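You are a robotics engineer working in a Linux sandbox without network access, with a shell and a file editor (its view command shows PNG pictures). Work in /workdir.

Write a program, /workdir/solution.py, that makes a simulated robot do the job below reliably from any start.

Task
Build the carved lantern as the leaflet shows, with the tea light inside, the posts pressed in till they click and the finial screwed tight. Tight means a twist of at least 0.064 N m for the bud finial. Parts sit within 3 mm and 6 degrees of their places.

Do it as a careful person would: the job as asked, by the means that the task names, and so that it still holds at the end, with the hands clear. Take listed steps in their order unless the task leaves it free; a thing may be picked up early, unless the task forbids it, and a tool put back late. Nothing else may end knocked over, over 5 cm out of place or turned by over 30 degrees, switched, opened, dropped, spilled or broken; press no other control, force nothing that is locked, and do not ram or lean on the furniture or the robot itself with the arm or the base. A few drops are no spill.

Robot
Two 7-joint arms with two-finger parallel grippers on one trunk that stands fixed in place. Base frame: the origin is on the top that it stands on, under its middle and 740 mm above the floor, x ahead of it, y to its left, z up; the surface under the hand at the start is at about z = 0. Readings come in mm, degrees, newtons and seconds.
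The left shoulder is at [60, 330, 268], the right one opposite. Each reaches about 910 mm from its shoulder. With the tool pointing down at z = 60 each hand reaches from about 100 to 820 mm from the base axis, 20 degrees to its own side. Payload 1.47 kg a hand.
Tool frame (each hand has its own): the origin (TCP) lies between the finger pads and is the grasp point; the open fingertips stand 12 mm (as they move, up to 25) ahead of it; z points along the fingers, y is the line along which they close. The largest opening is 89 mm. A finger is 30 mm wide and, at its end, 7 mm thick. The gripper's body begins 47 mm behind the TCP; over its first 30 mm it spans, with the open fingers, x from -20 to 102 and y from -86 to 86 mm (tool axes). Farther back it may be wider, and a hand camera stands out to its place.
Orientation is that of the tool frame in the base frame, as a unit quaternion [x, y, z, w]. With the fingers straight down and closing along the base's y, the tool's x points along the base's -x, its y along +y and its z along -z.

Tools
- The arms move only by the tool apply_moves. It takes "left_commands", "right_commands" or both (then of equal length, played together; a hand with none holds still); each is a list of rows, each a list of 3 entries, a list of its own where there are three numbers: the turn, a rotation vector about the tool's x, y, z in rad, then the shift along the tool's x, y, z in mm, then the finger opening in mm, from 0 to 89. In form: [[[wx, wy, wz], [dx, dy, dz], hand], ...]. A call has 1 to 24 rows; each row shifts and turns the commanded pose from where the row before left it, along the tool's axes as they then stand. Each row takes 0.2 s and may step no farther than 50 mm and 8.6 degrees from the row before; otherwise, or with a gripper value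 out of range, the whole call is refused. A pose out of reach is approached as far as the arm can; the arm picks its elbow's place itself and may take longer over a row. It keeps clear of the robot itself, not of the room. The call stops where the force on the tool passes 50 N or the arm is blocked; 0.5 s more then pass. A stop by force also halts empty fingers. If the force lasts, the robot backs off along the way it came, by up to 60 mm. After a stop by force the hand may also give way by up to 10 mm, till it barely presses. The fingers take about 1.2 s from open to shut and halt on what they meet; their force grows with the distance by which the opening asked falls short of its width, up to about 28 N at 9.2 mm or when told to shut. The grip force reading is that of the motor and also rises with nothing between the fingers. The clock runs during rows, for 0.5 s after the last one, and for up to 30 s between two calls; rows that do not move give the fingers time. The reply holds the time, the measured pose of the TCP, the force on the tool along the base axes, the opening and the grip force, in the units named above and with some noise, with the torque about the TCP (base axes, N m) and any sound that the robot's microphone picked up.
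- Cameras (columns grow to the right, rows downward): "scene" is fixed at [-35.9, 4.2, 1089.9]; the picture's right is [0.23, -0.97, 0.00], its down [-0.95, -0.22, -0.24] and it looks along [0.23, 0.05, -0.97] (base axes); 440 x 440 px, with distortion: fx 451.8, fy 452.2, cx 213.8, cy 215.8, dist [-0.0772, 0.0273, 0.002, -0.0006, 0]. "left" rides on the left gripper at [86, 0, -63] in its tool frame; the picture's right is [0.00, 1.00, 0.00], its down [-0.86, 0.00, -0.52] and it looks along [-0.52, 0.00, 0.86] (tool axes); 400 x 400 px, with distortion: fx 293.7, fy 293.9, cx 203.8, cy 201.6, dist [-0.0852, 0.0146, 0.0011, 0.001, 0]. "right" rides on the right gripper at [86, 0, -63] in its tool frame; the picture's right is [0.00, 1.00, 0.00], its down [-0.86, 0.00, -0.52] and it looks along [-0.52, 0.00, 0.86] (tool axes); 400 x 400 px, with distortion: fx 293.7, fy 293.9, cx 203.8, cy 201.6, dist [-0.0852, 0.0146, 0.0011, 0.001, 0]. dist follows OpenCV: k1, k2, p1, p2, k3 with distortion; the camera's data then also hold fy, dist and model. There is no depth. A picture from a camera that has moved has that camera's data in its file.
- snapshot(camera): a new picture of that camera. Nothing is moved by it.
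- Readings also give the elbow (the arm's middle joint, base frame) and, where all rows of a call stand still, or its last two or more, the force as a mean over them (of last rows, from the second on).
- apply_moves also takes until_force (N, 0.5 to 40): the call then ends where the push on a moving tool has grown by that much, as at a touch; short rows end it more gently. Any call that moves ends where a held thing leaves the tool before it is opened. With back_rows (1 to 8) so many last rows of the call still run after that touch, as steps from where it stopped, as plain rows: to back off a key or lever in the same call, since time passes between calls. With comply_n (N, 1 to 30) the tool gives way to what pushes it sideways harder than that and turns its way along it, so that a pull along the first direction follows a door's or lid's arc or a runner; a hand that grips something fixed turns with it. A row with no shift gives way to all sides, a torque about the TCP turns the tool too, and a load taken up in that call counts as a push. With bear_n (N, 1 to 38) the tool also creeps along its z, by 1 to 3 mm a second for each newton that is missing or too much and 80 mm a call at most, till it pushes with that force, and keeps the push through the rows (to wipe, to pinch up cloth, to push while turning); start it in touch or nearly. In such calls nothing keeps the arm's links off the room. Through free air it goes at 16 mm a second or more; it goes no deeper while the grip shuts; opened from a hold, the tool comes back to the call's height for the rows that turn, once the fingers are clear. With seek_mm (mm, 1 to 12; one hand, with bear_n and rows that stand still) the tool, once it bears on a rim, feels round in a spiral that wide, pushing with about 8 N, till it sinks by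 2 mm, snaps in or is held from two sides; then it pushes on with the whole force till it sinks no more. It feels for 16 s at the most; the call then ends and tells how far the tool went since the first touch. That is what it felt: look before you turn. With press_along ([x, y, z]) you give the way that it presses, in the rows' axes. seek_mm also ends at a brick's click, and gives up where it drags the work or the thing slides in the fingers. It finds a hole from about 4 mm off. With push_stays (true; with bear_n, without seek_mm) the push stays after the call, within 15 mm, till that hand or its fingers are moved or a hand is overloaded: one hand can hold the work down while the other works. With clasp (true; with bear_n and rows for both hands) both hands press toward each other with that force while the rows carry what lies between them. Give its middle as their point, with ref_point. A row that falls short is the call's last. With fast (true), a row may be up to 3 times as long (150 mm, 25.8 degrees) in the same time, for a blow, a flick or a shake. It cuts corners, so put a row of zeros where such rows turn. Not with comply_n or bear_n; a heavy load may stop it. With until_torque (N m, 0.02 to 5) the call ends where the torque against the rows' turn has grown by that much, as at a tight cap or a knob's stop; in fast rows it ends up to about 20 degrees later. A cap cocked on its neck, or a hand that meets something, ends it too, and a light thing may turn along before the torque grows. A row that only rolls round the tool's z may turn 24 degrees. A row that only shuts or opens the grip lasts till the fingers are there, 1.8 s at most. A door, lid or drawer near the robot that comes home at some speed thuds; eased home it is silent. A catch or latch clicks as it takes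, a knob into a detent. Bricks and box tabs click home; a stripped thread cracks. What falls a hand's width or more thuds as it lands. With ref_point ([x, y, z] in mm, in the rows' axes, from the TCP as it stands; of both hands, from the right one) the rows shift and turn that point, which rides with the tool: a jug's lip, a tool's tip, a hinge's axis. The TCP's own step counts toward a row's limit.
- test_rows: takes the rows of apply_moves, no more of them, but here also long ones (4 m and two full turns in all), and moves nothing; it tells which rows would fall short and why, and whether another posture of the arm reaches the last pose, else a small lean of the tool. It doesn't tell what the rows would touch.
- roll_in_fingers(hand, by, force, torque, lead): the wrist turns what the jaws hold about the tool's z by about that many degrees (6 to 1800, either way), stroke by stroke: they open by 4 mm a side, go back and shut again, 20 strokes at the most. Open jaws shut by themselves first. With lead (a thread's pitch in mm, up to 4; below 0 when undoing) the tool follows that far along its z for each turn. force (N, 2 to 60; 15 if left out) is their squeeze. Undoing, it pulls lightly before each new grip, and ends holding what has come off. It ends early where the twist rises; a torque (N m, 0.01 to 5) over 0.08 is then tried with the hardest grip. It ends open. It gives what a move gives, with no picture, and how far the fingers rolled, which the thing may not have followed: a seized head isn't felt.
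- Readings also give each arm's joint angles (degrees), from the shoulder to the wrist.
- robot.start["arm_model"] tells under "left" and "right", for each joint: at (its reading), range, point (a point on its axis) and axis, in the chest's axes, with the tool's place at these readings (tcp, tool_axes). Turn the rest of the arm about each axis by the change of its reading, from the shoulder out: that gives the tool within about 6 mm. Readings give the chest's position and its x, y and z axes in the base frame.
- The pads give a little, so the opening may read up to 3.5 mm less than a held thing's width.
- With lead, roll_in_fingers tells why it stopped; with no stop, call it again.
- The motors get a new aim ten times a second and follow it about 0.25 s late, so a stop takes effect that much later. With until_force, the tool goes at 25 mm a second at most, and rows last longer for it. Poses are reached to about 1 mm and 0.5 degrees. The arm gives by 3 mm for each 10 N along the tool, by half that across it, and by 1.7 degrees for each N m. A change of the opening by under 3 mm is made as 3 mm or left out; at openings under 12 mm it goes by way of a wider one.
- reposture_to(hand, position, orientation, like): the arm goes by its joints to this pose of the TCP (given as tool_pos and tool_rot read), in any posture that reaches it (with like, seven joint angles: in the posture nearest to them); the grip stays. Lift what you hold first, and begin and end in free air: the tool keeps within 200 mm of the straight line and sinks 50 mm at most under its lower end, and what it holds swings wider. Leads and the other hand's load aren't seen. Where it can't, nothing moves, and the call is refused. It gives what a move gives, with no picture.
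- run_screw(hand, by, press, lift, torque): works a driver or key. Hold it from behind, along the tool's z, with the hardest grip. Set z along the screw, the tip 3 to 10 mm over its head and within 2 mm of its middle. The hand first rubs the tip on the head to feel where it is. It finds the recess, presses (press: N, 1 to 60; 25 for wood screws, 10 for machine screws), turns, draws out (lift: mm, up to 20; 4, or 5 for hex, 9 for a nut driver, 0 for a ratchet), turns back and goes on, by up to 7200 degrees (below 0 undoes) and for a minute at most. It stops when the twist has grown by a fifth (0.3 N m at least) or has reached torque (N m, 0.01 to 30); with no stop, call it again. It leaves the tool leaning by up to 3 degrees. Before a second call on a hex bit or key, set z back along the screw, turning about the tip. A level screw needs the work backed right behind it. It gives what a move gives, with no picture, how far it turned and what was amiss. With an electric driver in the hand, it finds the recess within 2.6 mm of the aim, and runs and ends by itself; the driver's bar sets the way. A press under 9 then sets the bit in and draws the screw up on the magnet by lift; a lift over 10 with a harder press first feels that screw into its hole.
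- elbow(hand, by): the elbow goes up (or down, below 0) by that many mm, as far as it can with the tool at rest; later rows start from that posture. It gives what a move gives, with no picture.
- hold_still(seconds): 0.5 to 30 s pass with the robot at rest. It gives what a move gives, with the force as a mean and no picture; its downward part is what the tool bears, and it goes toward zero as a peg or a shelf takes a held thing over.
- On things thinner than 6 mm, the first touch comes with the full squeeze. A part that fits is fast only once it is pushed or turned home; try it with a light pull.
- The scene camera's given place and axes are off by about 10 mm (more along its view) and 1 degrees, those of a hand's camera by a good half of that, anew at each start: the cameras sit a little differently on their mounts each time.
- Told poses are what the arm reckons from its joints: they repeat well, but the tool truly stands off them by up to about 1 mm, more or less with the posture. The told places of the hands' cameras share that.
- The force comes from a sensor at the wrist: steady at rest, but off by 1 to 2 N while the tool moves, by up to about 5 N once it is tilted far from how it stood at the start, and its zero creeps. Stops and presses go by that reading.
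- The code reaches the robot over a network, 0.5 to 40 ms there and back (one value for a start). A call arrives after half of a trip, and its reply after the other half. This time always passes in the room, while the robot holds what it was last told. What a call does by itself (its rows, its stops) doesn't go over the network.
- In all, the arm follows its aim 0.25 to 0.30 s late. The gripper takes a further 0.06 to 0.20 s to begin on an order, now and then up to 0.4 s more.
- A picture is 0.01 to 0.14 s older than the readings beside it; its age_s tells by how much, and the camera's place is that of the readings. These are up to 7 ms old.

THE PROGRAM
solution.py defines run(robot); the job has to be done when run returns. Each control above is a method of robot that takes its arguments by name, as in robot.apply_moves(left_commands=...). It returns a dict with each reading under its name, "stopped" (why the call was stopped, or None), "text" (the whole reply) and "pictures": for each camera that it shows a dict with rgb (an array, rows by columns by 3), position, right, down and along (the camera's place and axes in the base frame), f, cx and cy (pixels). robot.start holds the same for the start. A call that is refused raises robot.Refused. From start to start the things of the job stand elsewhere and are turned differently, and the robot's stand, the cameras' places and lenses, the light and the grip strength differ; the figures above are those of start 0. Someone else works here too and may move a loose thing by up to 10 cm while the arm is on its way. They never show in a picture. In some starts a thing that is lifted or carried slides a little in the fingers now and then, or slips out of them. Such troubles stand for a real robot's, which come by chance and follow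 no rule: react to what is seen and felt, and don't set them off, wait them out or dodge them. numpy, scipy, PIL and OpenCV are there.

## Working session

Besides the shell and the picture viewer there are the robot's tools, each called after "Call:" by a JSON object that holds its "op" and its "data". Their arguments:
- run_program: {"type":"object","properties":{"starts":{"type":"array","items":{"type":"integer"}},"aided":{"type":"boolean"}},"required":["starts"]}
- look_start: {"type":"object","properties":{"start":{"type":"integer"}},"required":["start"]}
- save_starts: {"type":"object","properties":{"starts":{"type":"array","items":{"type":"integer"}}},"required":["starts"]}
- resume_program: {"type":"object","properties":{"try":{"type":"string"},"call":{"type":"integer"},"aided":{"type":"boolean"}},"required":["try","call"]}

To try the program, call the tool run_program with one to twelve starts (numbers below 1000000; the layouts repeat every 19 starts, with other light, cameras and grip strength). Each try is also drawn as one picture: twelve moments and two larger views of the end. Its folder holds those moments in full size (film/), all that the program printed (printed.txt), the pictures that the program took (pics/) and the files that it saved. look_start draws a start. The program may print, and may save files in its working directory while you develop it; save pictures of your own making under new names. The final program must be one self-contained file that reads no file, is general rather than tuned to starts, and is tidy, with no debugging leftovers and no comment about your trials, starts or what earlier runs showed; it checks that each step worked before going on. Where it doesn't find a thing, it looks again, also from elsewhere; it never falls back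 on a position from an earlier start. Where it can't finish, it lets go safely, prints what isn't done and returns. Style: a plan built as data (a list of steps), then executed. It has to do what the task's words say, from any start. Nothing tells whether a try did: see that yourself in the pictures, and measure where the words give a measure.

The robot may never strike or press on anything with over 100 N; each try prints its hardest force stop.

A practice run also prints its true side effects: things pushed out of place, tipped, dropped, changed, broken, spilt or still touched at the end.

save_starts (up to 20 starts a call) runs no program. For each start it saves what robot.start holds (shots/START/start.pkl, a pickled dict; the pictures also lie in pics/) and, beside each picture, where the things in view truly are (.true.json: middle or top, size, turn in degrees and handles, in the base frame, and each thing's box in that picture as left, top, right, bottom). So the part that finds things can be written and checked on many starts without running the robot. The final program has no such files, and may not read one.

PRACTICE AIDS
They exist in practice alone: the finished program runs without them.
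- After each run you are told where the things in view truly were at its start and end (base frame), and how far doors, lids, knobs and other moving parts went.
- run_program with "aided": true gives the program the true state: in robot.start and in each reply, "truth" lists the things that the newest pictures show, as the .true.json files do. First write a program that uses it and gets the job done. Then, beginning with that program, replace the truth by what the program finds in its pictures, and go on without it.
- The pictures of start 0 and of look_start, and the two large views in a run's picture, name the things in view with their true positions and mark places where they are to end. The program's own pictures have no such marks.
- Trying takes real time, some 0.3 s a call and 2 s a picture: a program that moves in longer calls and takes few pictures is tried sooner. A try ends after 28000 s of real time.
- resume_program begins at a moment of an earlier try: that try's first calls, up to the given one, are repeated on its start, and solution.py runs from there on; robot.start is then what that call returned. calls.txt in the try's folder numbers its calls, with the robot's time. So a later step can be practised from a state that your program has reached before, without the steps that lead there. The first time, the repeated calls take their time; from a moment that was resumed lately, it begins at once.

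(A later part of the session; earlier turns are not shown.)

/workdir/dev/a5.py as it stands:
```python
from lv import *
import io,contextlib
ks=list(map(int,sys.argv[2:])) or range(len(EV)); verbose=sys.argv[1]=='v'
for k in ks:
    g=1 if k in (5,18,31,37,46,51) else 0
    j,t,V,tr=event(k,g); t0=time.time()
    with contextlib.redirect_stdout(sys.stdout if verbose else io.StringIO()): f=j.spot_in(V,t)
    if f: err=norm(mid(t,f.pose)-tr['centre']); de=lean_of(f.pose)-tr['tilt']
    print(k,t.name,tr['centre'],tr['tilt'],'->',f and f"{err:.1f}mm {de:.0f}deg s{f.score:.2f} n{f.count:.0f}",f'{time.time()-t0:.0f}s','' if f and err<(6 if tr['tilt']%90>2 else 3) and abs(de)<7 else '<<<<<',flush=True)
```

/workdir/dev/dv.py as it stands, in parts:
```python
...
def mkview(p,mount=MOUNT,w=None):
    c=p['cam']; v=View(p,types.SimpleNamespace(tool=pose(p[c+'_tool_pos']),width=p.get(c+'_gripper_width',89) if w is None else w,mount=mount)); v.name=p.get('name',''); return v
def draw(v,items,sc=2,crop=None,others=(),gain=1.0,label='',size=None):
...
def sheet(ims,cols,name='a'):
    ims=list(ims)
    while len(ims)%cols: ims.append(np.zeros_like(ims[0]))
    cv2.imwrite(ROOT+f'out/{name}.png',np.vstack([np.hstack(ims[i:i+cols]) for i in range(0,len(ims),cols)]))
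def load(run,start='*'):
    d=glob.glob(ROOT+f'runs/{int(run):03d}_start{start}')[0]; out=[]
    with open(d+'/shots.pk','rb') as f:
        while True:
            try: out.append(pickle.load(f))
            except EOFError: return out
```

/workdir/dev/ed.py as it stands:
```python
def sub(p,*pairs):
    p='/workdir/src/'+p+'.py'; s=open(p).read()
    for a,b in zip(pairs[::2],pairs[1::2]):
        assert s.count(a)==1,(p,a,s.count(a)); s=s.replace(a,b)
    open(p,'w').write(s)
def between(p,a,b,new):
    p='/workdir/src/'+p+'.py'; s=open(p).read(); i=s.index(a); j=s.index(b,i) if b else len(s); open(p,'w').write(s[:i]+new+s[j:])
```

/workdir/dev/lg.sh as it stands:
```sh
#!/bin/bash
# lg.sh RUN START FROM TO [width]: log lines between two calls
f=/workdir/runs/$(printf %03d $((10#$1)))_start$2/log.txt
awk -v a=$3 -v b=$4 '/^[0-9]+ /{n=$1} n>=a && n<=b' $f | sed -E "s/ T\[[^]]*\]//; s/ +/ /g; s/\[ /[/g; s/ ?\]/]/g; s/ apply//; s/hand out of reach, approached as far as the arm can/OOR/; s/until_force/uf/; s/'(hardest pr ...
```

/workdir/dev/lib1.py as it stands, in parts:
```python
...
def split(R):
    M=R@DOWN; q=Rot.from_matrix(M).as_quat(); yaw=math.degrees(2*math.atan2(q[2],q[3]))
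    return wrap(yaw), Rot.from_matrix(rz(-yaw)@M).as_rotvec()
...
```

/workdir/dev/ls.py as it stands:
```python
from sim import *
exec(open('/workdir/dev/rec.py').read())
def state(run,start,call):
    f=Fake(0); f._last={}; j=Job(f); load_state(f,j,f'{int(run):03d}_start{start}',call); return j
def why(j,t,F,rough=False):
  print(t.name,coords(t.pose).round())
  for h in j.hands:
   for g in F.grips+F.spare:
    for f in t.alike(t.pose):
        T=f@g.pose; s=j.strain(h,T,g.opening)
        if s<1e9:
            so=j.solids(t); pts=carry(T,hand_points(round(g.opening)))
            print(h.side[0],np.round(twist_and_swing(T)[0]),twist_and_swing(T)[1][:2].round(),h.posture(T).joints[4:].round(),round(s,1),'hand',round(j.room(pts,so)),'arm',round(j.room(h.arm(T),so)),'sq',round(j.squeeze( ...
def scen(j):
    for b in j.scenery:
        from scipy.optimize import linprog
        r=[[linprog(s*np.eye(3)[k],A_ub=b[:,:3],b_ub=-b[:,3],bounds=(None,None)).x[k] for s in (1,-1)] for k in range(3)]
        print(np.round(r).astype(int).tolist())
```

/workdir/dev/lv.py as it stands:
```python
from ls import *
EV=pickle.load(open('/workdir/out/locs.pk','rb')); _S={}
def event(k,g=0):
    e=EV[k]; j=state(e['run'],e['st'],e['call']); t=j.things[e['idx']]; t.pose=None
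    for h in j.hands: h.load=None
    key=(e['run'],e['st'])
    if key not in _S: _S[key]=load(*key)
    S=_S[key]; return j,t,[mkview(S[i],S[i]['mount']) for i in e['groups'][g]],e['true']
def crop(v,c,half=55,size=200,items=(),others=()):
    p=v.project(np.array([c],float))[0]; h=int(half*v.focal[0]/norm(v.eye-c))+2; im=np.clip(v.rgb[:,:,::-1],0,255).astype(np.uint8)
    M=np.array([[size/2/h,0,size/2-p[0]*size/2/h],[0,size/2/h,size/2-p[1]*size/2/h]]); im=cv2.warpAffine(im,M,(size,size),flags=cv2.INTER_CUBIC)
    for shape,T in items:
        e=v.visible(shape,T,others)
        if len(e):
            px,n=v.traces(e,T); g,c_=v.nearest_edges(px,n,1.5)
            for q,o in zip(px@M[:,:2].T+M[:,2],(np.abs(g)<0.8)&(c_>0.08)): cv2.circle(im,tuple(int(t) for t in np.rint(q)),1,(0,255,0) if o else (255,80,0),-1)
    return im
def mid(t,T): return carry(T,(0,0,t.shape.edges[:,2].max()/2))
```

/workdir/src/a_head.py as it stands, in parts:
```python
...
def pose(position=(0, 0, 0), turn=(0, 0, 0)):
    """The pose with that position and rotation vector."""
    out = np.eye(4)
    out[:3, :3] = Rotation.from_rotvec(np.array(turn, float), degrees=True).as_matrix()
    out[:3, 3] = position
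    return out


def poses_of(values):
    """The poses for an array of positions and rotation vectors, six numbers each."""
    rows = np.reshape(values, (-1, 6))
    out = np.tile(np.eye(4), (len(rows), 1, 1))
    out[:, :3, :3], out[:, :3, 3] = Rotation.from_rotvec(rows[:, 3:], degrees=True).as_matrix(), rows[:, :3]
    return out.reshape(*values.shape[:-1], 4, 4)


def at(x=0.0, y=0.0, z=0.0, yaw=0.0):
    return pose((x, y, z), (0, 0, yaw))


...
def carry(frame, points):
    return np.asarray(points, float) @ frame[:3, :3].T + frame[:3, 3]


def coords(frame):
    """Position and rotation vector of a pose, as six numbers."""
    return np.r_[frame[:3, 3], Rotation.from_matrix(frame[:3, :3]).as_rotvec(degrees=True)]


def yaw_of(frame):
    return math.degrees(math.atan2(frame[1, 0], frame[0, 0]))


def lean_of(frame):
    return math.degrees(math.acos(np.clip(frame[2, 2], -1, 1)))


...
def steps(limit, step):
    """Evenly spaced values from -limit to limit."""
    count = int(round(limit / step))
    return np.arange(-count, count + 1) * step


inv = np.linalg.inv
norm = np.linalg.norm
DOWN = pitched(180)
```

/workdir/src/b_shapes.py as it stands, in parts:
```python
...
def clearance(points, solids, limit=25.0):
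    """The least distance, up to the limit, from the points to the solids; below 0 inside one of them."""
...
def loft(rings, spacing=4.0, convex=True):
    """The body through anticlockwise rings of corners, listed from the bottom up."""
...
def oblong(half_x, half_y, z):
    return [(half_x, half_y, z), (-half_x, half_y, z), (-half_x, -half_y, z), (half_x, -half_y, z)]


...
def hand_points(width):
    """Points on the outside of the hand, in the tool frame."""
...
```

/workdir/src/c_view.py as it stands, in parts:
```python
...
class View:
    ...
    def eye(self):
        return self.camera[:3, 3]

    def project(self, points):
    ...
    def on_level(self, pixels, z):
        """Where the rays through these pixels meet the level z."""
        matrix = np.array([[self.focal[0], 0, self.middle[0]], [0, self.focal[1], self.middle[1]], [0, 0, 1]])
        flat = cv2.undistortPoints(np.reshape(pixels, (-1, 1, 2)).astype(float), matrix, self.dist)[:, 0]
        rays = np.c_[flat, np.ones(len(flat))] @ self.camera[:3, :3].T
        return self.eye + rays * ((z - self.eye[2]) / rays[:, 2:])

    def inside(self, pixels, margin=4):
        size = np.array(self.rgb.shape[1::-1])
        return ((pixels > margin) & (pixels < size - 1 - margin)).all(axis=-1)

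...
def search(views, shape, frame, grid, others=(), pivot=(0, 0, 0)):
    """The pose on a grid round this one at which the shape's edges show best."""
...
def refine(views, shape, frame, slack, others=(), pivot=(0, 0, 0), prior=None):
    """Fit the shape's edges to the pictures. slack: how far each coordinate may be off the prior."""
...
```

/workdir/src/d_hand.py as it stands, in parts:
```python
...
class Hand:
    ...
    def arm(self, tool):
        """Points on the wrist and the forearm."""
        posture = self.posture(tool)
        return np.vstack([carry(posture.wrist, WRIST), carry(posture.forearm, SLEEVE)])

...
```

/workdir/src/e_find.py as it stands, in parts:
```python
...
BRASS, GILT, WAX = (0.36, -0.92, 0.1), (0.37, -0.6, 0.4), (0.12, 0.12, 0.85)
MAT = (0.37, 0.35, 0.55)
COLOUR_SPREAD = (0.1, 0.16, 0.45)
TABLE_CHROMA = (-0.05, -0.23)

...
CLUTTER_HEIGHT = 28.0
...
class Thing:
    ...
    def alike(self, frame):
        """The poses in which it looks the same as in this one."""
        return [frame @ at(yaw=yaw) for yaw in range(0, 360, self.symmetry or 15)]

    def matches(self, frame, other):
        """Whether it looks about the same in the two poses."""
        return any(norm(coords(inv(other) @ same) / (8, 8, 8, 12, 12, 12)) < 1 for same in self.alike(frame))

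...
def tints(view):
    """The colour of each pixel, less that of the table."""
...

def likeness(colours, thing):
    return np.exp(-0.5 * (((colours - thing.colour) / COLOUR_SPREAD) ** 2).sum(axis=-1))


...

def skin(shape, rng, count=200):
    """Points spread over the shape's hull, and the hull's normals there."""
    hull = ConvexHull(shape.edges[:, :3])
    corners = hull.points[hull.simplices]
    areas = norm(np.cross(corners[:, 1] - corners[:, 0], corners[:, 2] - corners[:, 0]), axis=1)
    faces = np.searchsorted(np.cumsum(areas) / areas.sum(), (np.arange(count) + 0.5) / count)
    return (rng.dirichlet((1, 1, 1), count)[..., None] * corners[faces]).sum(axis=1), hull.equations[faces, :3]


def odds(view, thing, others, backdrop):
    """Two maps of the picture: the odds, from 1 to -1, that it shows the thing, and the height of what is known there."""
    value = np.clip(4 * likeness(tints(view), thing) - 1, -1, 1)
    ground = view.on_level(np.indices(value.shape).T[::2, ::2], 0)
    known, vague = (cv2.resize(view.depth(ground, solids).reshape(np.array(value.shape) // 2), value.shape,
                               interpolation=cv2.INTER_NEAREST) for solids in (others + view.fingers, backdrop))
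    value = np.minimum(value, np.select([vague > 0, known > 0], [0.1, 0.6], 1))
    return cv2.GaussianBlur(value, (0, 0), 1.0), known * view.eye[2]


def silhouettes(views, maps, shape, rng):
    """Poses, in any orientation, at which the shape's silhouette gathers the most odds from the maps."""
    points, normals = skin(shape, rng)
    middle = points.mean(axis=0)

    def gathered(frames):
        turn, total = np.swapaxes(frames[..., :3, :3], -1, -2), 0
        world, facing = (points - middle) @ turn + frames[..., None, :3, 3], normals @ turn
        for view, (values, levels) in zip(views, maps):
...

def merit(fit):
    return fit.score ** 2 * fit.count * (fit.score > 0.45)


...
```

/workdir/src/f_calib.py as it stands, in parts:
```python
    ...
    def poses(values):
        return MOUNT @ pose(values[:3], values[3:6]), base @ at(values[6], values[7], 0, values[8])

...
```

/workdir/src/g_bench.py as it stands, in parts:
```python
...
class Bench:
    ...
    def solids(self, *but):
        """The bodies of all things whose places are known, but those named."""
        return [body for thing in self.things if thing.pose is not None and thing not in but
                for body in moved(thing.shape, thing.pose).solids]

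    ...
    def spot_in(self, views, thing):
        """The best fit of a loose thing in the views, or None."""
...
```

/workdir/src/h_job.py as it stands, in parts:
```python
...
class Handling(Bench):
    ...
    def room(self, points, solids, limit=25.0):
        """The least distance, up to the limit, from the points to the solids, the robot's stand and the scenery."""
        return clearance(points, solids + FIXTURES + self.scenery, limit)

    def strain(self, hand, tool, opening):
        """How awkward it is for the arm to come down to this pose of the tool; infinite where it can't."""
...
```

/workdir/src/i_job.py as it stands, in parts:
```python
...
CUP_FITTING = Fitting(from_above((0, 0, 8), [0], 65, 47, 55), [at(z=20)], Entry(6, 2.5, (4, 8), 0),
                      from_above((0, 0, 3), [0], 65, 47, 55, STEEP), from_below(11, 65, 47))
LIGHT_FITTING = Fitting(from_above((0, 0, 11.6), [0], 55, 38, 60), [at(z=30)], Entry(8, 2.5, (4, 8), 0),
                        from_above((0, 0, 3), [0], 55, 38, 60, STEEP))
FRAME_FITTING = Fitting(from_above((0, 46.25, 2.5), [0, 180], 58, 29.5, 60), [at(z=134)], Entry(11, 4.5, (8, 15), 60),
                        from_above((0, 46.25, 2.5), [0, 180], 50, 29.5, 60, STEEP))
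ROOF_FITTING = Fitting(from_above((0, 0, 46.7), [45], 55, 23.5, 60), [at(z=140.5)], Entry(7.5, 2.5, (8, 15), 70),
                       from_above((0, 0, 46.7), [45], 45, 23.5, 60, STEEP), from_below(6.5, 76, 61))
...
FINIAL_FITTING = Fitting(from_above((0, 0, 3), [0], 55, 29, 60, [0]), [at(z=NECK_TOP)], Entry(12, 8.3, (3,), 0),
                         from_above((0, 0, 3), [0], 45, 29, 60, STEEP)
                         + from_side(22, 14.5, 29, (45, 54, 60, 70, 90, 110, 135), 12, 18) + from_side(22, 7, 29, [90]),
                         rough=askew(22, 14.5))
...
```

```bash
cd /workdir/dev; python3 - <<'EOF'
from ed import *
sub('e_find','''COLOUR_SPREAD = (0.1, 0.16, 0.45)
''','''COLOUR_SPREAD, GLINT_SPREAD = (0.1, 0.16, 0.45), (0.17, 0.35, 0.75)        # the second takes in the brass's reflections
''','''def likeness(colours, thing):
    return np.exp(-0.5 * (((colours - thing.colour) / COLOUR_SPREAD) ** 2).sum(axis=-1))
''','''def likeness(colours, thing, spread=COLOUR_SPREAD):
    return np.exp(-0.5 * (((colours - thing.colour) / spread) ** 2).sum(axis=-1))
''','''    value = np.clip(4 * likeness(tints(view), thing) - 1, -1, 1)
''','''    value = 4 * likeness(tints(view), thing, GLINT_SPREAD if thing.colour is BRASS else COLOUR_SPREAD) - 1
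''')
EOF
(python3 a5.py q $(seq 0 26) > /tmp/o1 &  python3 a5.py q $(seq 27 53) > /tmp/o2; wait); cat /tmp/o1 /tmp/o2
```

```text
0 cup [337.0, 135.0, 9.0] 0 -> 1.2mm 0deg s0.95 n205 0s 
1 cup [180.0, 128.0, 29.0] 0 -> 0.8mm 0deg s0.96 n204 5s 
2 cup [404.0, 111.0, 9.0] 0 -> 0.3mm 0deg s0.90 n333 0s 
3 cup [397.0, 306.0, 9.0] 180 -> 1.6mm 0deg s0.93 n274 7s 
4 tea light [245.0, 23.0, 57.0] 0 -> 0.7mm 0deg s0.87 n233 7s 
5 tea light [100.0, 258.0, 19.0] 91 -> 2.1mm -4deg s0.79 n105 4s 
6 finial [538.0, 305.0, 14.0] 90 -> 0.7mm -0deg s0.86 n227 1s 
7 finial [533.0, 379.0, 14.0] 90 -> 0.9mm -0deg s0.84 n240 1s 
8 finial [472.0, 396.0, 14.0] 90 -> 0.8mm 0deg s0.95 n215 1s 
9 top frame [369.0, -275.0, 7.0] 0 -> 1.4mm 0deg s0.90 n460 1s 
10 top frame [332.0, -272.0, 7.0] 0 -> 0.7mm 0deg s0.95 n555 1s 
11 top frame [352.0, -276.0, 7.0] 0 -> 0.8mm 0deg s0.94 n505 1s 
12 roof [270.0, 90.0, 187.0] 0 -> 0.6mm 0deg s0.80 n469 21s 
13 roof [268.0, 91.0, 187.0] 0 -> 0.2mm 0deg s0.81 n397 12s 
14 finial [532.0, 469.0, 23.0] 0 -> 0.7mm 0deg s0.88 n153 1s 
15 cup [248.0, 40.0, 35.0] 0 -> 1.2mm 0deg s0.80 n218 5s 
16 cup [272.0, 55.0, 29.0] 0 -> 1.7mm 0deg s0.92 n191 5s 
17 tea light [91.0, 22.0, 19.0] 0 -> 1.5mm 0deg s0.85 n154 0s 
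18 tea light [21.0, 236.0, 19.0] 0 -> 2.0mm 0deg s0.84 n164 0s 
19 finial [304.0, 237.0, 14.0] 90 -> 1.4mm -0deg s0.86 n241 1s 
20 top frame [296.0, -72.0, 21.0] 12 -> 1.6mm -1deg s0.90 n556 20s 
21 top frame [308.0, -75.0, 21.0] 13 -> 1.3mm 153deg s0.76 n348 19s <<<<<
22 roof [218.0, 270.0, 39.0] 0 -> 0.9mm 0deg s0.70 n371 13s 
23 roof [327.0, 72.0, 187.0] 0 -> 0.6mm 0deg s0.78 n629 17s 
24 finial [440.0, 297.0, 14.0] 90 -> 1.7mm -0deg s0.61 n111 5s 
25 finial [371.0, 243.0, 14.0] 90 -> 0.9mm -0deg s0.81 n209 1s 
26 cup [276.0, 126.0, 29.0] 0 -> 1.2mm 0deg s0.96 n195 5s 
27 cup [379.0, 373.0, 9.0] 0 -> 1.0mm 0deg s0.89 n213 0s 
28 cup [428.0, 250.0, 9.0] 0 -> 0.9mm 0deg s0.91 n276 0s 
29 cup [449.0, 194.0, 9.0] 0 -> 1.6mm 0deg s0.82 n302 0s 
30 tea light [444.0, 73.0, 19.0] 0 -> 0.6mm 0deg s0.87 n258 0s 
31 tea light [68.0, -37.0, 14.0] 138 -> 17.6mm -119deg s0.55 n85 4s <<<<<
32 finial [412.0, 125.0, 14.0] 90 -> 0.9mm -0deg s0.92 n224 1s 
33 finial [494.0, 377.0, 23.0] 0 -> 1.4mm 0deg s0.93 n114 1s 
34 top frame [348.0, -120.0, 29.0] 3 -> 1.1mm -0deg s0.93 n366 12s 
35 top frame [347.0, -128.0, 29.0] 3 -> 1.4mm -0deg s0.96 n449 14s 
36 roof [261.0, 156.0, 47.0] 123 -> 2.1mm 0deg s0.73 n320 15s 
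37 cup [504.0, 23.0, 21.0] 146 -> 2.8mm -5deg s0.73 n215 7s 
38 cup [227.0, -28.0, 29.0] 180 -> 1.9mm -0deg s1.00 n213 7s 
39 cup [358.0, 51.0, 25.0] 61 -> 1.7mm 57deg s0.73 n195 7s <<<<<
40 cup [244.0, 18.0, 29.0] 0 -> 1.1mm 0deg s0.98 n296 7s 
41 cup [383.0, -39.0, 9.0] 0 -> 1.3mm 0deg s0.85 n338 0s 
42 cup [282.0, -84.0, 35.0] 0 -> 1.3mm 0deg s0.81 n222 5s 
43 tea light [421.0, -139.0, 19.0] 91 -> 9.5mm -75deg s0.46 n77 5s <<<<<
44 tea light [521.0, 184.0, 19.0] 0 -> 1.2mm 0deg s0.93 n241 1s 
45 finial [409.0, 308.0, 14.0] 90 -> 1.2mm 0deg s0.80 n205 1s 
46 finial [414.0, 413.0, 14.0] 90 -> 0.8mm 0deg s0.87 n222 1s 
47 top frame [226.0, -434.0, 7.0] 0 -> 1.0mm 0deg s0.89 n479 1s 
48 top frame [275.0, -282.0, 25.0] 0 -> 1.3mm 0deg s0.95 n518 12s 
49 cup [145.0, 29.0, 9.0] 0 -> 1.8mm 0deg s0.88 n252 6s 
50 finial [64.0, 7.0, 14.0] 90 -> 1.4mm -0deg s0.78 n123 1s 
51 cup [478.0, -121.0, 9.0] 0 -> 1.8mm 0deg s0.85 n338 0s 
52 cup [229.0, -12.0, 29.0] 0 -> 1.0mm 0deg s1.00 n315 7s 
53 cup [232.0, -10.0, 29.0] 0 -> 1.2mm 0deg s0.95 n289 7s 
```

```bash
cd /workdir/dev; python3 - <<'EOF'
from ed import *
between('e_find','def skin(','def odds(','''def skin(shape, rng, count=200):
    """Points spread over the hull of the shape without its thin parts, and the hull's normals there."""
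    hull = ConvexHull(shape.edges[norm(shape.edges[:, :2], axis=1) > 4, :3])
    corners = hull.points[hull.simplices]
    areas = norm(np.cross(corners[:, 1] - corners[:, 0], corners[:, 2] - corners[:, 0]), axis=1)
    faces = np.searchsorted(np.cumsum(areas) / areas.sum(), (np.arange(count) + 0.5) / count)
    return (rng.dirichlet((1, 1, 1), count)[..., None] * corners[faces]).sum(axis=1), hull.equations[faces, :3]


''')
between('e_find','def silhouettes(','def merit(','''def silhouettes(views, maps, points, normals, rng):
    """Poses, in any orientation, at which a skin round the origin gathers the most odds from the maps."""
    def gathered(frames):
        turn, total = np.swapaxes(frames[..., :3, :3], -1, -2), 0
        world, facing = points @ turn + frames[..., None, :3, 3], normals @ turn
        for view, (values, levels) in zip(views, maps):
            pixels, ray = view.project(world), view.eye - frames[..., None, :3, 3]
            columns, rows = np.moveaxis(np.rint(pixels).astype(int).clip(0, len(values) - 1), -1, 0)
            area = np.einsum("...k,...k", facing, ray / norm(ray, axis=-1, keepdims=True) ** 3).clip(min=0)
            shown = view.inside(pixels) & (world[..., 2] > levels[rows, columns] - 2)
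            total += (values[rows, columns] * shown * area).sum(axis=-1)
        return total

    seeds = [view.on_level(rng.choice(np.argwhere(values.T > 0.35), 1200), rng.uniform(10, 200, (1200, 1)))
             for view, (values, _) in zip(views, maps) if values.max() > 0.35]
    if not seeds:
        return []
    frames = poses_of(np.c_[np.vstack(seeds), Rotation.random(1200 * len(seeds), rng).as_rotvec(degrees=True)])
    frames = frames[np.argsort(-gathered(frames))[:40]]
    spread = np.r_[3 * [0.4 * norm(points, axis=1).max()], 40, 40, 40]
    for scale in np.geomspace(1, 0.05, 16):
        changes = rng.normal(size=(len(frames), 50, 6)) * spread * scale * np.linspace(0, 1, 50)[:, None]
        tries = frames[:, None] @ poses_of(changes)
        frames = tries[np.arange(len(frames)), gathered(tries).argmax(axis=1)]
    print("   gathered", 1e4 * np.sort(gathered(frames))[::-4])  # dev
    return frames[np.argsort(-gathered(frames))]


def find_astray(views, thing, others, backdrop):
    """The best fit of a thing that may lie anyhow, on the table or on something else; or None."""
    shape, turns, rng = thing.shape, bool(thing.symmetry), np.random.default_rng(0)
    points, normals = skin(shape, rng)
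    middle, size = points.mean(axis=0) * (0, 0, 1), norm(np.ptp(points, axis=0))
    tilts = steps(min(16, 900 / size), min(8, 450 / size))

    def fitted(start, tips):
        grid = (steps(6, 3), steps(6, 3), steps(6 if tips else 21, 3), *2 * [tilts if tips else 0], tilts if turns else 0)
        fit = refine(views, shape, search(views, shape, start, grid, others, middle),
                     (5, 5, 5, 6 * tips, 6 * tips, 6 * turns), others, middle)
        edges = carry(fit.pose, shape.edges[:, :3])
        gap = min(clearance(edges, others, 40), edges[:, 2].min())
        print("   astray", carry(start, middle).round(), round(lean_of(start)), "->", carry(fit.pose, middle).round(), round(lean_of(fit.pose)), round(fit.score, 2), fit.count, round(gap))  # dev
        return fit._replace(count=fit.count * (-15 < gap < CLUTTER_HEIGHT) * (0.85 if tips else 1))

    def distinct(frames, count):
        """The first few of the frames that differ, each also turned over."""
        starts = []
        for frame in frames:
            if len(starts) < 2 * count and not any(thing.matches(frame @ pose(-middle), other) for other in starts):
                starts += [frame @ flip @ pose(-middle) for flip in (np.eye(4), DOWN)]
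        return starts

    frames = silhouettes(views, [odds(view, thing, others, backdrop) for view in views], points - middle, normals, rng)
    level = [at(*frame[:3, 3], yaw_of(frame)) for frame in frames]
    fits = [fitted(start, True) for start in distinct(frames, 6)] + [fitted(start, False) for start in distinct(level, 3)]
    return max(fits, key=merit, default=None)


''')
EOF
(python3 a5.py q 1 3 4 5 12 13 15 16 20 21 22 23 24 > /tmp/o1 &  python3 a5.py q 26 31 34 35 36 37 38 39 40 42 43 48 49 52 53 > /tmp/o2; wait); cat /tmp/o1 /tmp/o2
```

```text
1 cup [180.0, 128.0, 29.0] 0 -> 0.7mm 0deg s0.97 n196 6s 
3 cup [397.0, 306.0, 9.0] 180 -> 1.8mm -0deg s0.92 n268 8s 
4 tea light [245.0, 23.0, 57.0] 0 -> 1.2mm 0deg s0.87 n233 7s 
5 tea light [100.0, 258.0, 19.0] 91 -> 6.0mm -7deg s0.73 n108 5s <<<<<
12 roof [270.0, 90.0, 187.0] 0 -> 0.4mm 0deg s0.80 n469 24s 
13 roof [268.0, 91.0, 187.0] 0 -> 0.2mm 0deg s0.80 n395 15s 
15 cup [248.0, 40.0, 35.0] 0 -> 1.0mm 0deg s0.79 n215 5s 
16 cup [272.0, 55.0, 29.0] 0 -> 1.6mm 0deg s0.93 n192 6s 
20 top frame [296.0, -72.0, 21.0] 12 -> 2.6mm -1deg s0.81 n502 23s 
21 top frame [308.0, -75.0, 21.0] 13 -> 3.3mm -13deg s0.52 n392 25s <<<<<
22 roof [218.0, 270.0, 39.0] 0 -> 0.9mm 0deg s0.70 n371 16s 
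23 roof [327.0, 72.0, 187.0] 0 -> 0.5mm 0deg s0.78 n629 23s 
24 finial [440.0, 297.0, 14.0] 90 -> 1.7mm -0deg s0.61 n111 5s 
26 cup [276.0, 126.0, 29.0] 0 -> 1.2mm 0deg s0.95 n196 5s 
31 tea light [68.0, -37.0, 14.0] 138 -> 2.2mm 2deg s0.75 n99 5s 
34 top frame [348.0, -120.0, 29.0] 3 -> 1.3mm 0deg s0.93 n366 15s 
35 top frame [347.0, -128.0, 29.0] 3 -> 1.6mm -0deg s0.96 n453 16s 
36 roof [261.0, 156.0, 47.0] 123 -> 1.4mm -0deg s0.75 n331 14s 
37 cup [504.0, 23.0, 21.0] 146 -> 2.4mm 0deg s0.83 n244 8s 
38 cup [227.0, -28.0, 29.0] 180 -> 1.9mm 0deg s1.00 n212 8s 
39 cup [358.0, 51.0, 25.0] 61 -> 1.0mm 56deg s0.72 n194 8s <<<<<
40 cup [244.0, 18.0, 29.0] 0 -> 1.1mm 0deg s0.97 n295 8s 
42 cup [282.0, -84.0, 35.0] 0 -> 1.3mm 0deg s0.81 n223 5s 
43 tea light [421.0, -139.0, 19.0] 91 -> 1.2mm 1deg s0.94 n119 5s 
48 top frame [275.0, -282.0, 25.0] 0 -> 1.4mm 0deg s0.95 n518 16s 
49 cup [145.0, 29.0, 9.0] 0 -> 1.7mm 0deg s0.88 n253 8s 
52 cup [229.0, -12.0, 29.0] 0 -> 0.9mm 0deg s1.00 n302 8s 
53 cup [232.0, -10.0, 29.0] 0 -> 0.9mm 0deg s0.96 n289 8s 
```

```bash
cd /workdir/dev; python3 a5.py v 21 39 | cut -c1-120
```

```text
flat []
   gathered [3.51 2.47 2.32 2.19 2.13 2.01 1.88 1.73 1.53 1.44]
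   astray [312. -64.  16.] 30 -> [309. -62.  13.] 32 0.45 358 -27
   astray [312. -64.  16.] 150 -> [309. -70.  26.] 149 0.45 223 -15
   astray [317.  -5.   3.] 154 -> [314. -10.   5.] 162 0.36 109 -27
   astray [317.  -5.   3.] 26 -> [321. -14.  -1.] 26 0.38 200 -44
   astray [305. -51.  18.] 35 -> [307. -48.  11.] 29 0.49 326 -25
   astray [305. -51.  18.] 145 -> [308. -47.  14.] 154 0.47 202 -21
   astray [297. -51.  18.] 39 -> [304. -48.  21.] 42 0.38 283 -28
   astray [297. -51.  18.] 141 -> [301. -44.  25.] 136 0.36 177 -30
   astray [306. -50.  25.] 40 -> [306. -44.  20.] 33 0.4 276 -24
   astray [306. -50.  25.] 140 -> [308. -43.  21.] 148 0.48 205 -23
   astray [309. -75.  47.] 33 -> [311. -69.  38.] 39 0.47 381 -12
   astray [309. -75.  47.] 147 -> [316. -72.  46.] 150 0.51 275 -10
   astray [312. -64.  16.] 0 -> [309. -72.  22.] 0 0.52 392 -7
   astray [312. -64.  16.] 180 -> [307. -71.  25.] 180 0.38 169 -8
   astray [317.  -5.   3.] 0 -> [309. -10.  18.] 0 0.43 222 -12
   astray [317.  -5.   3.] 180 -> [309. -13.  21.] 180 0.49 190 -12
   astray [305. -51.  18.] 0 -> [307. -47.  18.] 0 0.47 300 -12
   astray [305. -51.  18.] 180 -> [308. -46.  22.] 180 0.47 209 -11
21 top frame [308.0, -75.0, 21.0] 13 -> 3.3mm -13deg s0.52 n392 24s <<<<<
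flat []
   gathered [3.22 3.14 2.99 2.8  2.76 2.66 2.59 2.55 2.52 2.37]
   astray [356.  51.  22.] 125 -> [358.  51.  26.] 117 0.72 228 0
   astray [356.  51.  22.] 55 -> [358.  51.  26.] 63 0.63 254 0
   astray [355.  50.  16.] 126 -> [357.  51.  23.] 116 0.67 211 -3
   astray [355.  50.  16.] 54 -> [357.  51.  24.] 66 0.66 264 -2
   astray [353.  47.  20.] 24 -> [357.  49.  15.] 15 0.4 107 -13
   astray [353.  47.  20.] 156 -> [357.  49.  15.] 165 0.41 86 -13
   astray [354.  48.  11.] 31 -> [355.  48.  16.] 17 0.44 154 -13
   astray [354.  48.  11.] 149 -> [353.  48.   7.] 163 0.54 109 -13
   astray [354.  49.  13.] 30 -> [354.  48.   9.] 24 0.46 117 -13
   astray [354.  49.  13.] 150 -> [355.  48.   9.] 156 0.46 93 -13
   astray [354.  49.  27.] 97 -> [357.  51.  23.] 113 0.65 204 -3
   astray [354.  49.  27.] 83 -> [356.  51.  26.] 67 0.64 253 0
   astray [356.  51.  22.] 0 -> [356.  48.  14.] 0 0.5 124 -12
   astray [356.  51.  22.] 180 -> [356.  47.   8.] 180 0.51 91 -13
   astray [354.  48.  11.] 0 -> [356.  48.   7.] 0 0.42 100 -12
   astray [354.  48.  11.] 180 -> [354.  48.   6.] 180 0.55 95 -13
   astray [352.  48.  31.] 0 -> [356.  48.  12.] 0 0.5 121 -12
   astray [352.  48.  31.] 180 -> [358.  51.  17.] 180 0.44 110 -12
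39 cup [358.0, 51.0, 25.0] 61 -> 1.0mm 56deg s0.72 n194 8s <<<<<
```

```bash
cd /workdir/dev; python3 - <<'EOF'
from ed import *
between('e_find','def skin(','def odds(','''def skin(shape, rng, count=200):
    """Points spread over the shape's surface, and its normals there."""
    points = rng.uniform(shape.edges[:, :3].min(axis=0) - 1, shape.edges[:, :3].max(axis=0) + 1, (100 * count, 3))
    gaps = [points @ planes[:, :3].T + planes[:, 3] for planes in shape.solids]
    heights = np.array([gap.max(axis=1) for gap in gaps])
    normals = np.array([planes[gap.argmax(axis=1), :3] for planes, gap in zip(shape.solids, gaps)])
    chosen = np.flatnonzero(np.abs(heights.min(axis=0) - 0.4) < 0.4)[:count]
    return points[chosen], normals[heights.argmin(axis=0)[chosen], chosen]


''')
EOF
(python3 a5.py q 1 3 4 5 12 13 15 16 20 21 22 23 24 > /tmp/o1 &  python3 a5.py q 26 31 34 35 36 37 38 39 40 42 43 48 49 52 53 > /tmp/o2; wait); cat /tmp/o1 /tmp/o2
```

```text
1 cup [180.0, 128.0, 29.0] 0 -> 1.0mm 0deg s0.97 n202 6s 
3 cup [397.0, 306.0, 9.0] 180 -> 1.8mm 0deg s0.94 n274 8s 
4 tea light [245.0, 23.0, 57.0] 0 -> 0.8mm 0deg s0.89 n242 7s 
5 tea light [100.0, 258.0, 19.0] 91 -> 12.3mm 26deg s0.57 n67 5s <<<<<
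12 roof [270.0, 90.0, 187.0] 0 -> 0.5mm 0deg s0.80 n470 23s 
13 roof [268.0, 91.0, 187.0] 0 -> 0.2mm 0deg s0.81 n396 15s 
15 cup [248.0, 40.0, 35.0] 0 -> 1.0mm 0deg s0.79 n216 6s 
16 cup [272.0, 55.0, 29.0] 0 -> 1.6mm 0deg s0.93 n193 6s 
20 top frame [296.0, -72.0, 21.0] 12 -> 1.6mm -1deg s0.88 n547 24s 
21 top frame [308.0, -75.0, 21.0] 13 -> 1.0mm -0deg s0.93 n623 24s 
22 roof [218.0, 270.0, 39.0] 0 -> 0.9mm 0deg s0.70 n371 15s 
23 roof [327.0, 72.0, 187.0] 0 -> 0.5mm 0deg s0.78 n629 22s 
24 finial [440.0, 297.0, 14.0] 90 -> 1.7mm -0deg s0.61 n111 5s 
26 cup [276.0, 126.0, 29.0] 0 -> 1.2mm 0deg s0.95 n196 6s 
31 tea light [68.0, -37.0, 14.0] 138 -> 2.4mm 2deg s0.78 n102 5s 
34 top frame [348.0, -120.0, 29.0] 3 -> 1.5mm 0deg s0.93 n367 16s 
35 top frame [347.0, -128.0, 29.0] 3 -> 1.5mm -0deg s0.95 n449 17s 
36 roof [261.0, 156.0, 47.0] 123 -> 1.8mm -0deg s0.75 n329 18s 
37 cup [504.0, 23.0, 21.0] 146 -> 2.6mm -2deg s0.84 n247 8s 
38 cup [227.0, -28.0, 29.0] 180 -> 2.1mm -0deg s1.00 n215 8s 
39 cup [358.0, 51.0, 25.0] 61 -> 1.2mm 57deg s0.73 n197 8s <<<<<
40 cup [244.0, 18.0, 29.0] 0 -> 1.1mm 0deg s0.97 n307 8s 
42 cup [282.0, -84.0, 35.0] 0 -> 1.3mm 0deg s0.81 n225 6s 
43 tea light [421.0, -139.0, 19.0] 91 -> 0.7mm 1deg s0.93 n120 5s 
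48 top frame [275.0, -282.0, 25.0] 0 -> 1.4mm 0deg s0.95 n519 16s 
49 cup [145.0, 29.0, 9.0] 0 -> 1.4mm 0deg s0.87 n254 8s 
52 cup [229.0, -12.0, 29.0] 0 -> 1.0mm 0deg s1.00 n318 8s 
53 cup [232.0, -10.0, 29.0] 0 -> 1.1mm 0deg s0.95 n293 8s 
```

```bash
cd /workdir/dev; cp -r ../src ../bak/src_$(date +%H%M); cat > a7.py <<'EOF'
from lv import *
import io,contextlib
F={'cup':CUP_FITTING,'tea light':LIGHT_FITTING,'top frame':FRAME_FITTING,'roof':ROOF_FITTING,'finial':FINIAL_FITTING}
try: P=pickle.load(open('/workdir/out/poses.pk','rb'))
except: P={}
def posed(k):
    j,t,V,tr=event(k,1 if k in (5,18,31,37,46,51) else 0)
    if k not in P:
        with contextlib.redirect_stdout(io.StringIO()): P[k]=j.spot_in(V,t).pose
        pickle.dump(P,open('/workdir/out/poses.pk','wb'))
    t.pose=P[k]; return j,t,F[t.name]
if __name__=='__main__':
  for k in map(int,sys.argv[1:]):
    j,t,f=posed(k); so=j.solids(t); print('==',k,t.name,mid(t,t.pose).round(),round(lean_of(t.pose)),'base',j.base.pose[:2,3].round())
    for kind,gs in (('grips',f.grips),('spare',f.spare),('under',f.under)):
        for h in j.hands:
            rows=[]
            for g in gs:
                for fr in t.alike(t.pose):
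                    T=fr@g.pose; s=j.strain(h,T,g.opening)
                    if s<1e9:
                        pts=carry(T,hand_points(round(g.opening))); sh=(0,0,0),(0,0,30),(0,0,90),-55*T[:3,2]
                        rows.append((round(min(j.room(np.vstack([pts+x for x in sh]),so),j.room(h.arm(T),so)-5),1),round(j.room(pts,so),1),round(j.room(h.arm(T),so,60)),round(s,1),round(lean_of(T@DOWN))))
            print('  ',kind,h.side,len(rows),sorted(rows)[::-1][:3])
EOF
python3 a7.py 36 39 48 38 31 37 20 | sed 's/np.float64//g'
```

```text
== 36 roof [262. 156.  46.] 123 base [307.  -0.]
   grips left 0 []
   grips right 0 []
   spare left 0 []
   spare right 0 []
   under left 8 [((-6.8), (-6.2), 5, (8.7), 57), ((-6.8), (-6.3), 5, (8.3), 57), ((-6.9), (-6.1), 4, (9.3), 59)]
   under right 1 [((-6.9), (-6.8), 3, (10.0), 59)]
== 39 cup [358.  52.  26.] 118 base [272.  20.]
   grips left 0 []
   grips right 0 []
   spare left 1 [((-11.1), (-11.1), -3, (11.5), 59)]
   spare right 0 []
   under left 10 [((2.2), (2.2), 25, (7.5), 46), ((-1.9), (2.0), 48, (7.6), 43), ((-3.9), (-2.5), 44, (8.0), 42)]
   under right 6 [((2.2), (2.2), 8, (11.4), 46), ((-3.9), (-2.7), 45, (8.6), 42), ((-4.4), (-3.6), 43, (8.6), 42)]
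== 48 top frame [ 275. -281.   25.] 0 base [ 241. -118.]
   grips left 15 [((2.7), (2.7), 60, (5.0), 0), ((2.7), (2.7), 60, (3.5), 0), ((2.7), (2.7), 60, (3.2), 0)]
   grips right 12 [((2.7), (2.7), 42, (1.3), 0), ((2.7), (2.7), 42, (0.5), 0), ((2.7), (2.7), 30, (2.3), 0)]
   spare left 14 [((0.6), (0.6), 30, (12.0), 30), ((0.6), (0.6), 30, (11.7), 30), ((0.3), (0.3), 15, (17.6), 45)]
   spare right 11 [((0.6), (0.6), 60, (4.1), 30), ((0.6), (0.6), 60, (4.0), 30), ((0.6), (0.6), 59, (4.2), 30)]
   under left 0 []
   under right 0 []
== 38 cup [229. -28.  28.] 180 base [228. -27.]
   grips left 0 []
   grips right 0 []
   spare left 0 []
   spare right 0 []
   under left 60 [((3.6), (3.6), 60, (2.4), 0), ((3.6), (3.6), 60, (2.2), 0), ((3.6), (3.6), 60, (1.6), 0)]
   under right 56 [((3.6), (3.6), 60, (2.5), 0), ((3.6), (3.6), 60, (2.0), 0), ((3.6), (3.6), 60, (1.7), 0)]
== 31 tea light [ 69. -37.  16.] 140 base [309.  -0.]
   grips left 0 []
   grips right 0 []
   spare left 0 []
   spare right 0 []
   under left 0 []
   under right 0 []
== 37 cup [506.  24.  22.] 144 base [228. -27.]
   grips left 0 []
   grips right 0 []
   spare left 0 []
   spare right 0 []
   under left 23 [((10.7), (10.7), 60, (4.4), 17), ((6.5), (6.9), 38, (7.6), 36), ((6.5), (6.9), 38, (7.5), 36)]
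   under right 26 [((10.7), (10.7), 60, (3.8), 17), ((6.5), (6.9), 54, (9.3), 36), ((6.5), (6.9), 54, (7.2), 36)]
== 20 top frame [297. -72.  22.] 11 base [276.  54.]
   grips left 18 [((6.6), (6.6), 60, (1.4), 4), ((5.1), (5.1), 60, (5.7), 20), ((5.1), (5.1), 60, (3.6), 20)]
   grips right 23 [((6.6), (6.6), 60, (1.7), 4), ((5.1), (5.1), 60, (5.2), 20), ((5.1), (5.1), 60, (2.9), 20)]
   spare left 13 [((13.1), (13.1), 60, (3.8), 19), ((6.0), (6.0), 60, (6.6), 34), ((5.4), (5.4), 60, (6.1), 34)]
   spare right 26 [((13.1), (13.1), 60, (3.4), 19), ((10.9), (10.9), 60, (7.5), 34), ((7.6), (7.6), 60, (10.8), 49)]
   under left 0 []
   under right 0 []
```

```bash
cd /workdir/dev; ./lg.sh 31 84 1222 1246 200 | cut -c1-210; python3 - <<'EOF'
from ls import *
import io,contextlib
for run,st in ((31,84),(31,78),(30,64),(30,57)):
    cs=sorted(int(f.split('_')[-1][:-3]) for f in glob.glob(f'/workdir/runs/{run:03d}_start{st}/state_*.pk'))
    j=state(run,st,cs[0]); S=[p for p in load(run,st) if p['call']<=cs[0]]; M={h.side:h.mount for h in j.hands}
    V=[mkview(p,M[p['cam']]) for p in S]
    for r,half in ((j.post_rack,18),(j.panel_rack,47)):
        out=[]
        for h in (16,18,20,22,24):
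            f=refine(V,loft([oblong(104,half,0),oblong(104,half,h)]),r.pose,(2,2,0,0,0,1),j.solids(r)); out.append((h,round(f.score,2),coords(inv(r.pose)@f.pose)[:2].round(1).tolist()))
        print(st,r.name,coords(r.pose)[[0,1,5]],*out)
EOF
```

```text
1222 r [390.5 -530.6 309.8] y-151.9 [0.03 0.11] F[-0.3, 0.9, 0.1] w26.0 g0.0 J[-79 -24 40 121 16 79 -74] el551 
1223 r [392.3 -313.2 302.4] y-96.6 [0.17 -0.15] F[-0.5, 0.8, -0.1] w26.0 g0.0 J[-52 -41 40 130 25 84 -106] el516 
1224 elbow r [392.8 -313.5 302.5] y-96.6 [0.09 -0.08] F[-0.4, 0.8, 0.0] w26.0 g0.2 J[-28 -32 24 131 12 78 -93] el542 {'by': 300} ['right OOR: row 1']
1225 r [384.3 -289.4 300.4] y-89.8 [0.08 -0.08] F[-0.5, 0.8, 0.0] w26.0 g0.0 J[-24 -34 24 132 13 79 -96] el539 
1226 r [384.5 -288.6 154.4] y-89.8 [-0.16 0.] F[-0.5, 0.9, 0.2] w26.0 g0.1 J[-24 -26 31 151 16 52 -96] el552 
1227 snap right # 234
sight panel follow [1.03 -0.02 0. 0. 0. -0.18] 0.25 26 | [2.07 1.3 -0. 0. 0. 0.63] 0.36 37 SHIFT
1228 r [386.7 -287.2 145.7] y-89.4 [0.08 0.08] F[-0.5, 0.7, 0.0] w26.0 g0.2 J[-24 -24 31 152 16 50 -96] el554 
1229 r [386.5 -286.9 96.2] y-89.4 [0.08 0.08] F[-0.2, 0.8, 0.2] w26.4 g0.0 J[-25 -16 34 156 14 39 -94] el562 {'uf': 5} 
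1230 snap right # 235
sight panel follow [0.32 -0. -0. 0. 0. -0.04] 0.27 28 | [1.82 -2.32 0.02 0. 0. 1.4] 0.35 29 
1231 r [386.6 -287.1 154.9] y-89.4 [0.32 -0.] F[-0.3, 0.8, -0.1] w26.0 g0.1 J[-24 -26 31 151 16 52 -96] el552 
! c1231 s15 slide the first panel : the panel is not where it was
plan panel right 3.76 [10. -26. -0. 166. 3. 40. -84.] [41. -27. -0. 162. 2. 45. -18.]
1232 r [332.8 -288.5 195.4] y-90.0 [-0. 0.16] F[-0.6, 0.8, -0.2] w26.0 g0.1 J[-20 -42 26 155 19 66 -98] el517 
1233 r [332.8 -289. 329.8] y-89.8 [-0.08 0.08] F[-0.4, 0.8, -0.2] w26.0 g0.0 J[-21 -43 20 134 13 88 -97] el515 
1234 repos r [332.7 -288.5 329.6] y-90.0 [-0.24 0.08] F[-0.4, 0.8, 0.1] w26.0 g0.0 J[6 -40 1 134 1 86 -82] el527 {like: [9.56, -39.87, -0.0, 134.36, 0.28, 85.50, -83.99]} 
1235 r [332.8 -288.9 153.4] y-90.0 [0. -0.16] F[-0.5, 0.9, 0.0] w26.0 g0.1 J[8 -34 1 161 1 54 -82] el539 
1236 snap right # 236
sight panel follow [-0.01 -0.03 0. 0. 0. -0.09] 0.49 40 | [1.18 -2.58 0.01 0. 0. -2.6] 0.43 45 
1237 r [332.4 -288.9 146.2] y-90.0 [0.08 -0.08] F[-0.4, 0.8, 0.1] w26.0 g0.0 J[8 -34 1 161 1 52 -82] el541 
1238 r [333. -288.7 133.8] y-90.0 [0.16 -0.] F[-0.6, 1.1, 0.7] w26.4 g0.0 J[8 -32 1 163 1 49 -82] el544 {'uf': 5} ['TOUCH']
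1239 r [333.1 -288.9 154.7] y-90.0 [0.16 -0.] F[-0.4, 0.7, 0.0] w26.0 g0.2 J[8 -35 1 161 1 54 -82] el539 
! c1239 s15 slide the first panel : the panel is not where it was
plan panel right 3.94 [10. -26. -0. 166. 3. 40. 96.] [41. -27. -0. 162. 2. 45. -18.]
1240 r [333. -288.9 194.9] y-139.4 [0.21 -0.08] F[-0.4, 0.6, 0.0] w26.0 g0.1 J[-2 -39 10 156 7 63 -38] el529 
1241 r [332.7 -289.1 194.8] y155.2 [0.05 -0.22] F[-0.4, 0.8, 0.0] w26.0 g0.1 J[-18 -41 24 155 17 65 18] el520 
1242 r [332.9 -288.8 195.4] y89.7 [-0.24 0.24] F[-0.1, 0.6, 0.0] w26.0 g0.1 J[-32 -47 36 154 27 69 74] el498 
1243 elbow r [332.9 -289.1 195.3] y89.8 [-0.08 0.24] F[-0.2, 0.8, -0.1] w26.0 g0.2 J[-11 -40 18 155 13 64 87] el524 {'by': 300} ['right OOR: row 1']
1244 r [332.3 -289.1 329.4] y89.8 [-0.24 0.24] F[-0.5, 0.8, -0.2] w26.0 g0.1 J[-13 -42 14 134 10 86 88] el520 
1245 repos r [332.3 -289.3 329.6] y89.8 [-0. 0.16] F[-0.4, 0.6, 0.0] w26.0 g0.1 J[8 -40 0 134 0 86 99] el526 {like: [9.59, -39.87, -0.0, 134.36, 0.28, 85.50, 96.00]} 
1246 r [332.4 -288.3 153.9] y89.8 [-0. 0.16] F[-0.5, 0.9, 0.2] w26.0 g0.0 J[7 -35 2 160 1 54 98] el539 
84 post rack [358.84  10.73  -0.03] (16, np.float64(0.68), [-0.8, -0.4]) (18, np.float64(0.69), [-0.8, -0.3]) (20, np.float64(0.76), [-0.8, -0.3]) (22, np.float64(0.86), [-0.9, -0.4]) (24, np.float64(0.75), [-0.7, -0.4])
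84 panel rack [ 358.75 -288.84   -0.02] (16, np.float64(0.66), [-1.1, 0.2]) (18, np.float64(0.77), [-1.0, 0.4]) (20, np.float64(0.61), [-0.8, 0.5]) (22, np.float64(0.55), [-0.6, 0.3]) (24, np.float64(0.53), [-0.5, 0.3])
78 post rack [309.27 160.74  -0.01] (16, np.float64(0.54), [-0.4, -0.6]) (18, np.float64(0.62), [-0.5, -0.5]) (20, np.float64(0.72), [-0.3, -0.5]) (22, np.float64(0.79), [-0.3, -0.8]) (24, np.float64(0.65), [-0.2, -0.8])
78 panel rack [ 308.62 -140.15    0.04] (16, np.float64(0.56), [-0.4, 0.5]) (18, np.float64(0.66), [-0.4, 0.9]) (20, np.float64(0.56), [0.3, 1.1]) (22, np.float64(0.53), [0.0, 1.0]) (24, np.float64(0.53), [-0.3, 0.9])
64 post rack [309.21 160.15   0.02] (16, np.float64(0.37), [-1.0, -0.3]) (18, np.float64(0.43), [-1.1, 0.6]) (20, np.float64(0.53), [-1.2, 0.5]) (22, np.float64(0.54), [-1.1, -0.3]) (24, np.float64(0.48), [-1.0, -0.4])
64 panel rack [ 309.41 -140.41    0.04] (16, np.float64(0.5), [-0.3, 0.9]) (18, np.float64(0.51), [-0.3, 1.2]) (20, np.float64(0.48), [-0.1, 1.6]) (22, np.float64(0.47), [-0.1, 1.6]) (24, np.float64(0.44), [0.1, 2.1])
57 post rack [259.48 260.93  -0.1 ] (16, np.float64(0.54), [-0.9, -0.6]) (18, np.float64(0.55), [-0.8, -0.5]) (20, np.float64(0.67), [-0.9, -0.4]) (22, np.float64(0.8), [-0.9, -0.6]) (24, np.float64(0.67), [-0.6, -0.7])
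57 panel rack [258.94 -39.84   0.13] (16, np.float64(0.61), [-1.1, 0.3]) (18, np.float64(0.7), [-0.7, 1.0]) (20, np.float64(0.58), [-0.3, 1.2]) (22, np.float64(0.54), [-0.4, 1.0]) (24, np.float64(0.52), [-0.5, 1.0])
```

```bash
cd /workdir/dev; python3 - <<'EOF'
from ls import *
S=load(31,84); cs=sorted(int(f.split('_')[-1][:-3]) for f in glob.glob('/workdir/runs/031_start84/state_*.pk')); c=max(x for x in cs if x<1222); j=state(31,84,c)
ims=[]
for i in (234,235,236):
    v=mkview(S[i],S[i]['mount']); ims.append(draw(v,[(p.shape,p.pose) for p in j.panels],1.4))
    print([(q['centre'],q['tilt'],q['yaw']) for q in S[i]['truth'] if 'panel' in q['name']])
sheet(ims,3)
EOF
grep -n "sight panel" ../runs/030_start5[78]/log.txt ../runs/030_start64/log.txt | sed -E 's/.*follow//; s/\|.*//' | awk '{printf "%s ", $(NF-1)} END {print ""}'
```

```text
[([281.0, -290.0, 57.0], 0, -90.0), ([327.0, -290.0, 57.0], 7, -90.0), ([391.0, -290.0, 57.0], 7, -90.0), ([437.0, -290.0, 57.0], 0, -90.0)]
[([281.0, -290.0, 57.0], 0, -90.0), ([327.0, -290.0, 57.0], 7, -90.0), ([390.0, -290.0, 57.0], 7, -90.0), ([437.0, -290.0, 57.0], 0, -90.0)]
[([281.0, -290.0, 57.0], 0, -90.0), ([327.0, -290.0, 57.0], 7, -90.0), ([391.0, -290.0, 57.0], 7, -90.0), ([437.0, -290.0, 57.0], 0, -90.0)]
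0.87 0.99 0.97 0.92 0.8 0.95 0.82 0.93 0.85 0.8 0.87 0.97 0.87 0.92 0.9 1.0 0.84 0.85 0.97 0.98 0.97 0.81 
```

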